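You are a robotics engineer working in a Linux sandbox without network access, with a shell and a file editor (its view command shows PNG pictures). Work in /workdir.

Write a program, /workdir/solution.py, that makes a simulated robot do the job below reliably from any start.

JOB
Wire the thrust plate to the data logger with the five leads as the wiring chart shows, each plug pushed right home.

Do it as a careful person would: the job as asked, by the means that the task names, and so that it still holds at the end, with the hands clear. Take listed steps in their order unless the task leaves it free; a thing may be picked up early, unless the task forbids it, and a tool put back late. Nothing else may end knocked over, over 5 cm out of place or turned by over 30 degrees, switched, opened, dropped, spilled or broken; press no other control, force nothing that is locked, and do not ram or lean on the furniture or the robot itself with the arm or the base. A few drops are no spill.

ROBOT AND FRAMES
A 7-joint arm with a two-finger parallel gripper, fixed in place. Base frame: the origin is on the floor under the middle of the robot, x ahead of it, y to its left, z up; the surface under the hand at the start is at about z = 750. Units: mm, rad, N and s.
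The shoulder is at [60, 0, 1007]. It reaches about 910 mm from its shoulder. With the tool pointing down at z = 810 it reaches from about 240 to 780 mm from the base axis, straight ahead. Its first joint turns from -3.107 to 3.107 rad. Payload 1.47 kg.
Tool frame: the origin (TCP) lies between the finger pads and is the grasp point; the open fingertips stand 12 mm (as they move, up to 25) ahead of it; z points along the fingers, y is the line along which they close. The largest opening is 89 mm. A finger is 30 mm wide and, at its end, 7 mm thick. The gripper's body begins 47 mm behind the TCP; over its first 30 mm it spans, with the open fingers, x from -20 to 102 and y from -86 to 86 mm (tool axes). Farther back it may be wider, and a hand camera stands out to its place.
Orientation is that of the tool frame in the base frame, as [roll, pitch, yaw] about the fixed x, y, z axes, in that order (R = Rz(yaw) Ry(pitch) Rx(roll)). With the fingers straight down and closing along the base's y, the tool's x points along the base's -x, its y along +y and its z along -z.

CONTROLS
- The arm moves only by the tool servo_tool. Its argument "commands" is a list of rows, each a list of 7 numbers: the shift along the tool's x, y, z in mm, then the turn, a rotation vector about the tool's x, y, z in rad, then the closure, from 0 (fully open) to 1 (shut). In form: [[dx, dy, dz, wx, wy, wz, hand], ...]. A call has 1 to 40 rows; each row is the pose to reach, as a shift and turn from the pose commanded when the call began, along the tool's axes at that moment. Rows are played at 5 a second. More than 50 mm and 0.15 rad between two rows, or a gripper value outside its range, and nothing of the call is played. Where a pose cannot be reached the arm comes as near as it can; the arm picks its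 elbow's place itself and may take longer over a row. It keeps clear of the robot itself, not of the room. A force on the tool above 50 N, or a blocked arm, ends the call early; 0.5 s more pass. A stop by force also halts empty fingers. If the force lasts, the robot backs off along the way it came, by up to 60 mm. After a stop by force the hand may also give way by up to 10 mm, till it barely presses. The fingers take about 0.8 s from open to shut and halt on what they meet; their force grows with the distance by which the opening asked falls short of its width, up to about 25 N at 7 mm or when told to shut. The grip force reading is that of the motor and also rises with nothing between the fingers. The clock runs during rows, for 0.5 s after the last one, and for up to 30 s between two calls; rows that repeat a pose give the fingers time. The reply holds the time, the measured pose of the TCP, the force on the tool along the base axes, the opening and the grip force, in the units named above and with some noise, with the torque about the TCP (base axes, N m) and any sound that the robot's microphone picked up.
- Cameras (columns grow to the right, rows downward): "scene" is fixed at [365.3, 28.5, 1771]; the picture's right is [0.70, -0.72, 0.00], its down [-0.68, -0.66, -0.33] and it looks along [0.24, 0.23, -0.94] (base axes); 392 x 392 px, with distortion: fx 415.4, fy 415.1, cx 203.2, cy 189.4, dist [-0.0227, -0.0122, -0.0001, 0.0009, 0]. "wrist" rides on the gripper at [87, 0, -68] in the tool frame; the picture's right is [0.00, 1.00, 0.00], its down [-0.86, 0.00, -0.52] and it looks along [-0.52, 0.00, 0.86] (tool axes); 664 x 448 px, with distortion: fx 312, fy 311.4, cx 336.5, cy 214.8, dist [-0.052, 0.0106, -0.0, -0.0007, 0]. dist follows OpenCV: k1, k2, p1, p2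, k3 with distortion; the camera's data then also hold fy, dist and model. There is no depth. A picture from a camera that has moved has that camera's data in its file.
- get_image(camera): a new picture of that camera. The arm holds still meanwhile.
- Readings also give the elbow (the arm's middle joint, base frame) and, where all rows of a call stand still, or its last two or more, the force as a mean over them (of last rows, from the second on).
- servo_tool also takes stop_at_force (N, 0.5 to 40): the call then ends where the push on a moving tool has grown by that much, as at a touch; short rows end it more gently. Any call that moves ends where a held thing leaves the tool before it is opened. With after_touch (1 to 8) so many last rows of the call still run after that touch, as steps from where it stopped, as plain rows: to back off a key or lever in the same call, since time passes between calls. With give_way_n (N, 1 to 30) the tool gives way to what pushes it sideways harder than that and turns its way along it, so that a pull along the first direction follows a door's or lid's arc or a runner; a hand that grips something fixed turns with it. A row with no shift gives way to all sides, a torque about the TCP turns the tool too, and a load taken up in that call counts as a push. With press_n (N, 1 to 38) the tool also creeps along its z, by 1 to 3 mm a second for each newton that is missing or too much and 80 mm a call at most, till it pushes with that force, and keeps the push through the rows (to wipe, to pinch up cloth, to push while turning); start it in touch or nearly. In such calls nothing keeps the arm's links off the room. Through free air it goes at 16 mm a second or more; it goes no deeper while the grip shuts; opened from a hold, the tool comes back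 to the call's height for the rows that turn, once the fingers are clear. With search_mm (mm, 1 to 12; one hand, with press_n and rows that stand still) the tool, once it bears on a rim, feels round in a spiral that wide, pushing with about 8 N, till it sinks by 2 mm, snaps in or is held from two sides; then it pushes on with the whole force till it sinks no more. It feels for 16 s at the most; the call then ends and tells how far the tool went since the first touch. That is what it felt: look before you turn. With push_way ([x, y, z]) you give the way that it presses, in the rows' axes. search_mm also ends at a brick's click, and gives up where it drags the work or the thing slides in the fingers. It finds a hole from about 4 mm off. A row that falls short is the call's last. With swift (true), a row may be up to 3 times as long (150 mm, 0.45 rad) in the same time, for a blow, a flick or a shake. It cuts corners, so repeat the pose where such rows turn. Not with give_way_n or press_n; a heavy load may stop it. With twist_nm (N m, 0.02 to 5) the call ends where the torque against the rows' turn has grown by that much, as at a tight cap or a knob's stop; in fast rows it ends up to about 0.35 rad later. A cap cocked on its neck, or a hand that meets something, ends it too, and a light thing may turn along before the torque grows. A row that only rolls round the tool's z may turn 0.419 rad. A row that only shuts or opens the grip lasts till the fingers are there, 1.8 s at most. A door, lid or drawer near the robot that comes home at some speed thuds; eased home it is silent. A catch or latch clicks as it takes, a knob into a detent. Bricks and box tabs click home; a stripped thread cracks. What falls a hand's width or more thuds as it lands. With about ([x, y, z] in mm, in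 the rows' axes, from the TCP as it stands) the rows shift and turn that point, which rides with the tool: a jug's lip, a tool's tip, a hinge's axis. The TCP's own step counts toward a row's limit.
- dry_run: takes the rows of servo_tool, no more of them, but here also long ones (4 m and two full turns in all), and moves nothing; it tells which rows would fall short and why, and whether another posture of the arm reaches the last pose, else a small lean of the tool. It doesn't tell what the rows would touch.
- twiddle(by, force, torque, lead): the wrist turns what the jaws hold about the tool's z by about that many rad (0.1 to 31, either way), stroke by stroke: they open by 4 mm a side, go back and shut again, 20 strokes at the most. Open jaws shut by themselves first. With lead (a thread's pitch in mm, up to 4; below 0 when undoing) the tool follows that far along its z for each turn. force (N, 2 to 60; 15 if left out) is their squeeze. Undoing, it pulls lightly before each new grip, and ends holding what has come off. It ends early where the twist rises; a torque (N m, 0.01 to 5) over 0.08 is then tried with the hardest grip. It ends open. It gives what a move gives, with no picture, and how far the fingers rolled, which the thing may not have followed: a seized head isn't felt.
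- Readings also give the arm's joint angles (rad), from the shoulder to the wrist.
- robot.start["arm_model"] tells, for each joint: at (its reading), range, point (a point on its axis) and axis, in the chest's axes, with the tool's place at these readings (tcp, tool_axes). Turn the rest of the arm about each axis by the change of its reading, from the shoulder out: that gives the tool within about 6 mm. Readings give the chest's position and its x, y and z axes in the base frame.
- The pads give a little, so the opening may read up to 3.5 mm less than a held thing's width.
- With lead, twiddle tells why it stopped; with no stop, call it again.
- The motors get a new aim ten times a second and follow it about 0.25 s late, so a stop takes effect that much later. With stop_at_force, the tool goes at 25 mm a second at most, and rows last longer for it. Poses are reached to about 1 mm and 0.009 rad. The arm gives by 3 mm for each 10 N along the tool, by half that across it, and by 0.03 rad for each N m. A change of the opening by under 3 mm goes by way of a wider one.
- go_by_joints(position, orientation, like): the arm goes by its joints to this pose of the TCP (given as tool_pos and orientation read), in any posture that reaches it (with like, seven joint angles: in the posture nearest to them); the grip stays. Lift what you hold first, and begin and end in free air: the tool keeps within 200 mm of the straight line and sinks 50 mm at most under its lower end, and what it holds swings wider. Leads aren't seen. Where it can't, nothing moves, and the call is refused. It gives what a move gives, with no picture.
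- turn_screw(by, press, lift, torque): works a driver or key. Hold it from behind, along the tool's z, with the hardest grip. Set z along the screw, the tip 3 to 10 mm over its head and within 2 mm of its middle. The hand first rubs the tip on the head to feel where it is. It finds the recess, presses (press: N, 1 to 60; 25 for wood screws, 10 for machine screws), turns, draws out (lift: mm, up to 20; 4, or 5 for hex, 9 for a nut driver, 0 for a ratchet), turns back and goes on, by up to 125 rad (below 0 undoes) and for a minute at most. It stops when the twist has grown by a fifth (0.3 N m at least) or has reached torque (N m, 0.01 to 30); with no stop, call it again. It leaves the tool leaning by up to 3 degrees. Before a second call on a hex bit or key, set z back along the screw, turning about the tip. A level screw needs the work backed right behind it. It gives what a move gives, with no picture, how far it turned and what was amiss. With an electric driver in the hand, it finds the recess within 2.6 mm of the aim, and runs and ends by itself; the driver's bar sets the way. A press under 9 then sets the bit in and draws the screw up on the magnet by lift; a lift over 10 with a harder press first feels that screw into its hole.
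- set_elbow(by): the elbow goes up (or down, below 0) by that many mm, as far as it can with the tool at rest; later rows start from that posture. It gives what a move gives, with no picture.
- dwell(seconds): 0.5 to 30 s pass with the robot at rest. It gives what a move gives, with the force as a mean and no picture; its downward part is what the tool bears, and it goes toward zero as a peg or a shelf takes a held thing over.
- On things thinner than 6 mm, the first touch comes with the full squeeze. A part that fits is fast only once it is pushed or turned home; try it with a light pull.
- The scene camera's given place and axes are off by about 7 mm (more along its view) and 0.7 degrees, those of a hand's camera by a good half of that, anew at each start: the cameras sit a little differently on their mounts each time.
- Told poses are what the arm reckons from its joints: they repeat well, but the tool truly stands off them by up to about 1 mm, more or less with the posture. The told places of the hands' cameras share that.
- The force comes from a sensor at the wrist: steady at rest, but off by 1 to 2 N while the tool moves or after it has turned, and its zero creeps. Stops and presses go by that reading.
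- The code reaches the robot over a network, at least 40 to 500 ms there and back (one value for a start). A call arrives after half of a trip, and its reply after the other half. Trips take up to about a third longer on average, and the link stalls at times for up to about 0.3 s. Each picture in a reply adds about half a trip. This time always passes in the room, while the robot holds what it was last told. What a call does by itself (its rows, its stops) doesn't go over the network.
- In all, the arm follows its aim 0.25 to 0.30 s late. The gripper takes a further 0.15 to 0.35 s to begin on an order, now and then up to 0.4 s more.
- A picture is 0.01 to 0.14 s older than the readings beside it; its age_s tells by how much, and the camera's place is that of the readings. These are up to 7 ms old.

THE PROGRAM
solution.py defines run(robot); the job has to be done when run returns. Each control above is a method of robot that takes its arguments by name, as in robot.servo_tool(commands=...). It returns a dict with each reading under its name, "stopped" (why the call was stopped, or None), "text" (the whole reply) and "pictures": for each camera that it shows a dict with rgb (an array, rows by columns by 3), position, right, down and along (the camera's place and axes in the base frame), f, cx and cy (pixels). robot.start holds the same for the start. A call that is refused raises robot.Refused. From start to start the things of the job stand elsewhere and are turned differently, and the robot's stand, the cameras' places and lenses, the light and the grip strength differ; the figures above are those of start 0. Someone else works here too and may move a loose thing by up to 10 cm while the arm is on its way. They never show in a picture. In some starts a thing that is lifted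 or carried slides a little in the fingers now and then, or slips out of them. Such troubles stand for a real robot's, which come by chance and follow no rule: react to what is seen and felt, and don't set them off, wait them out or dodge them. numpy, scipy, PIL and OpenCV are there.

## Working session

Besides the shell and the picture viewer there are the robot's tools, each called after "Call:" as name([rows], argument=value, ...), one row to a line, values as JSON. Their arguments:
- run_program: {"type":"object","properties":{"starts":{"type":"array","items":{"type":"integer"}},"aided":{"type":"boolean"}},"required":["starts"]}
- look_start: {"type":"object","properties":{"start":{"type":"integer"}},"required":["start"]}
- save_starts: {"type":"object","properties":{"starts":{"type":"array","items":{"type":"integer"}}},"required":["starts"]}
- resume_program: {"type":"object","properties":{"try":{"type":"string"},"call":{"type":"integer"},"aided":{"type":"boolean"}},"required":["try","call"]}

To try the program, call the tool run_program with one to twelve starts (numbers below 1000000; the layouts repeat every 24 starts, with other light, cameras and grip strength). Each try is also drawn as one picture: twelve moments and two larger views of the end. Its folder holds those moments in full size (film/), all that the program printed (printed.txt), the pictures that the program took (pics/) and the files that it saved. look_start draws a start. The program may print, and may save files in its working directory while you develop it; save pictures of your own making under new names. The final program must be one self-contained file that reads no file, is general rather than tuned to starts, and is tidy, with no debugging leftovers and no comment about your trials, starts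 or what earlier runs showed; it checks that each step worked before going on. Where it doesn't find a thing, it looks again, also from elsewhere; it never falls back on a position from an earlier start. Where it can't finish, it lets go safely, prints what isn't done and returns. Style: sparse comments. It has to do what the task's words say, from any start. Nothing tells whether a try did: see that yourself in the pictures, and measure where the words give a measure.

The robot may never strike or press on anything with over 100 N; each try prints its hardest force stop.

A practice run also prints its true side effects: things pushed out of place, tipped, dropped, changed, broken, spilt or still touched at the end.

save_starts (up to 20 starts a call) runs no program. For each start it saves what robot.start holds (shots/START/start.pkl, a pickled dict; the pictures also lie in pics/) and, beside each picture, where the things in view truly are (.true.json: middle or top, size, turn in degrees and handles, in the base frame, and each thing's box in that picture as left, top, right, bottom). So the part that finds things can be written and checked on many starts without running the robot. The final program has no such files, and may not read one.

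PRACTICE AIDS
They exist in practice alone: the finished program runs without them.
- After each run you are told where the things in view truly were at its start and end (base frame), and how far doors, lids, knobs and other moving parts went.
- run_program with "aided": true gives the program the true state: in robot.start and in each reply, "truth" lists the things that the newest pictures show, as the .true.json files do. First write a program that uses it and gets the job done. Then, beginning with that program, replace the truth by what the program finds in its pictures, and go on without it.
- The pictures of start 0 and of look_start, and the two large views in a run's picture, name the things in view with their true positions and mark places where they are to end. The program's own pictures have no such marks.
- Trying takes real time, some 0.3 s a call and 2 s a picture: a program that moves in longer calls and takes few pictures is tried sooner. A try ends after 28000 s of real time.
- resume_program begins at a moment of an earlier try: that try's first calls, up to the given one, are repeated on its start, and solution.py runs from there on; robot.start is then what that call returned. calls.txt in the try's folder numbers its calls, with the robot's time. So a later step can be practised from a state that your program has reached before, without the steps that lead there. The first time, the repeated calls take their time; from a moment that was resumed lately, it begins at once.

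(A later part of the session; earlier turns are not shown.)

View /workdir/runs/030_start608/film.png

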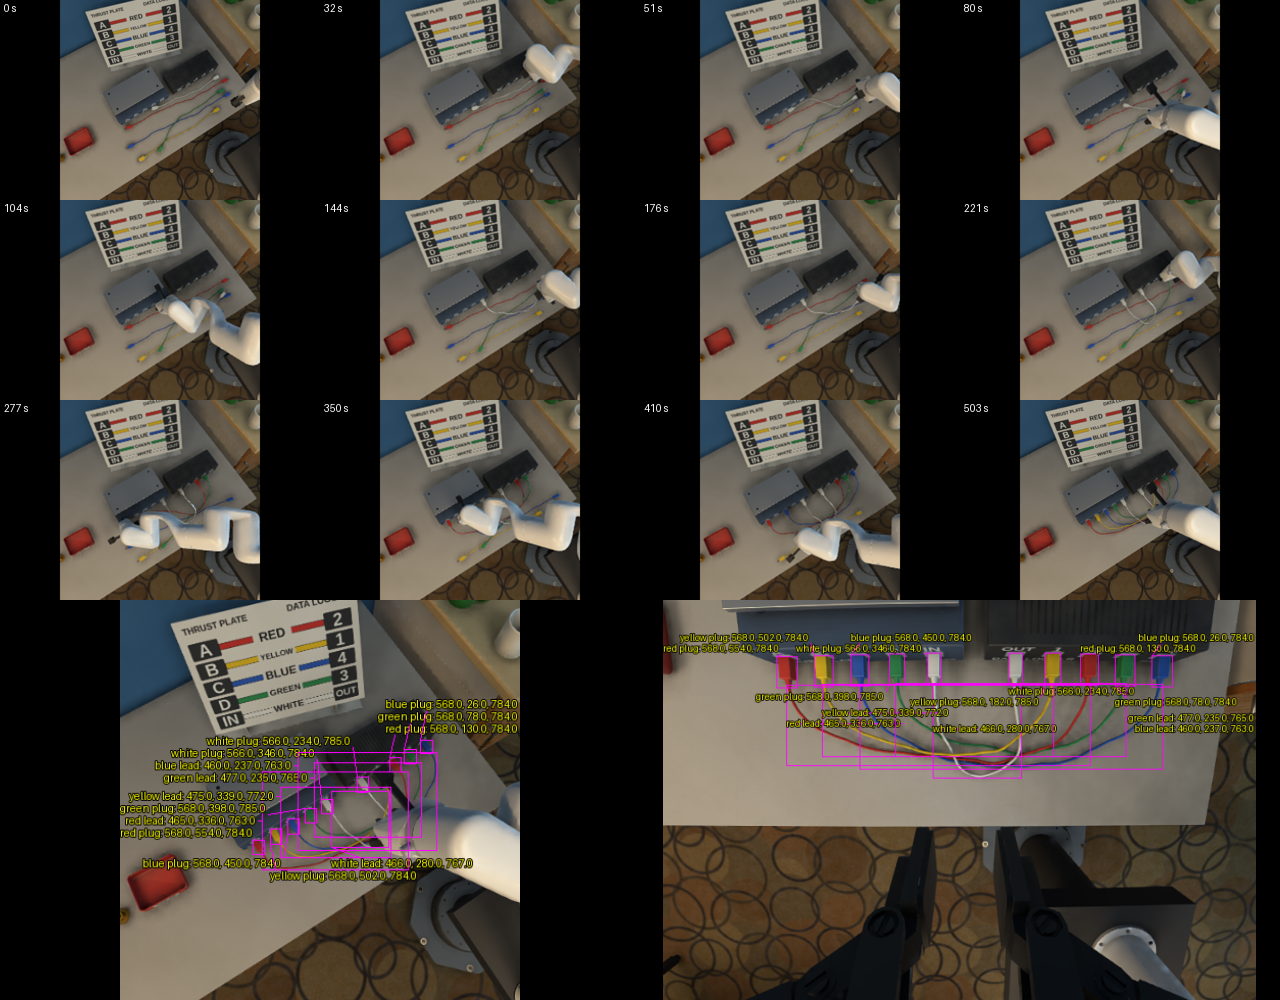

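```bash
cd /workdir; ls runs/030_start608; cat runs/03[01]_start*/printed.txt | wc -c; head -3 runs/030_start608/calls.txt; cut -d' ' -f4- runs/03[01]_start*/calls.txt | cut -c1-90 | sort | uniq -c | sort -rn | head; grep -il "thud\|left the tool\|slip" -r runs/03[01]_start* --include=*.txt --include=*.json | head; python3 - <<'E'
import glob,cv2,numpy as np
ims=[]
for d in sorted(glob.glob('runs/03[01]_start*')):
    im=cv2.imread(sorted(glob.glob(d+'/pics/*wrist.png'))[-1])[:260,40:664]
    im=cv2.resize(im,None,fx=.58,fy=.58,interpolation=cv2.INTER_AREA); cv2.putText(im,d[-3:],(3,140),0,.55,(0,255,255),2); ims.append(im)
cv2.imwrite('view/ends.png',np.vstack([np.hstack(ims[i:i+4]) for i in range(0,24,4)]))
E
cat src/*.py | grep -v "^ *say(" | grep -v "  # DEV$" | cmp - solution.py && echo same
```

```text
calls.txt
film
film.png
pics
printed.txt
solution.py
0
1 1.7 s go_by_joints
2 1.8 s get_image
3 6.8 s servo_tool
   3439 servo_tool
    777 get_image
    175 go_by_joints
same
```

View /workdir/view/ends.png

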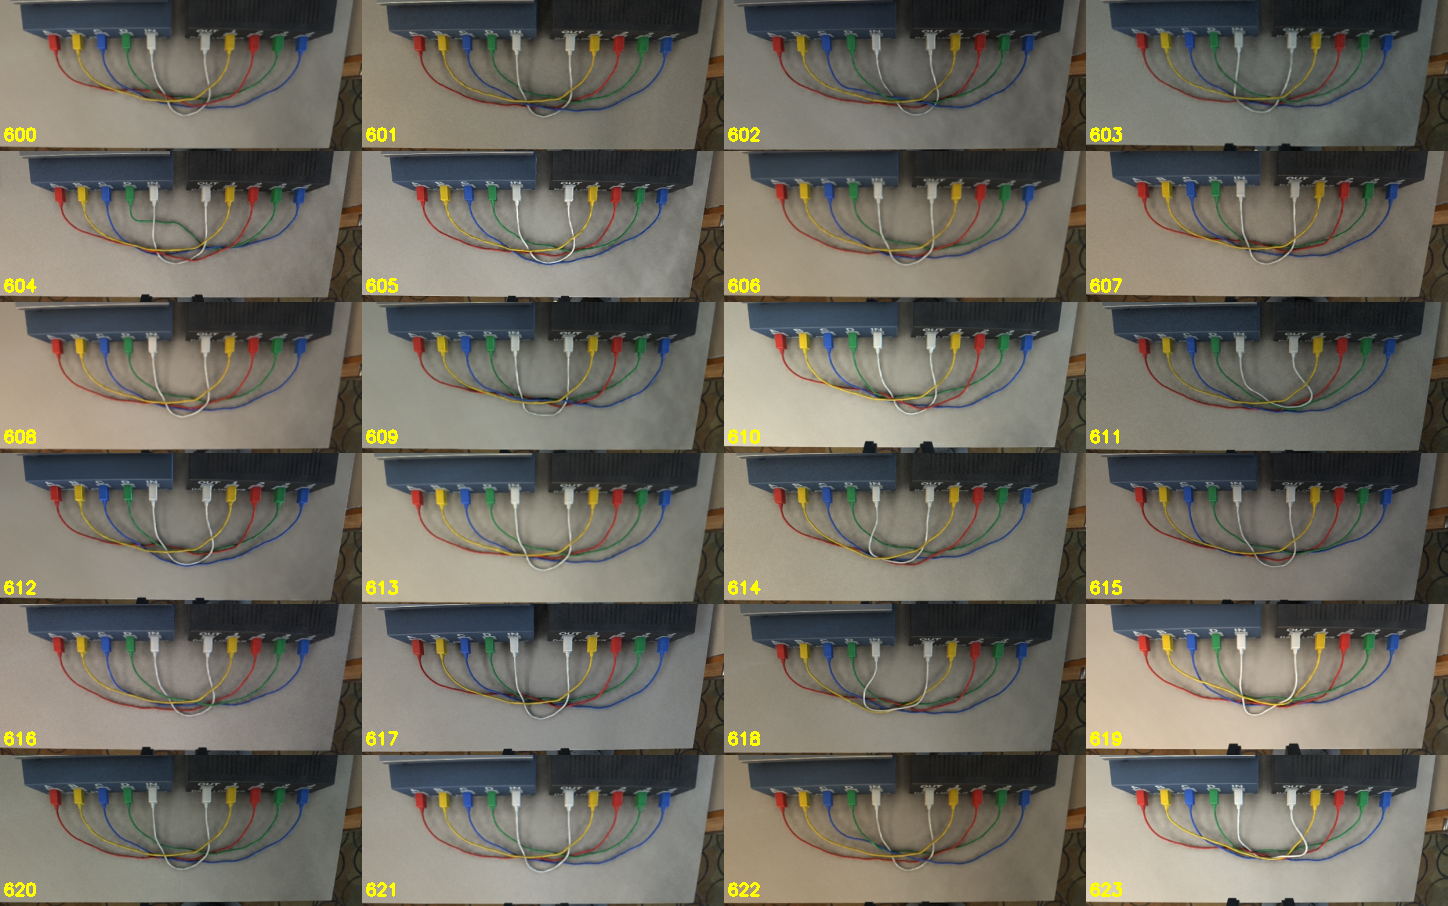

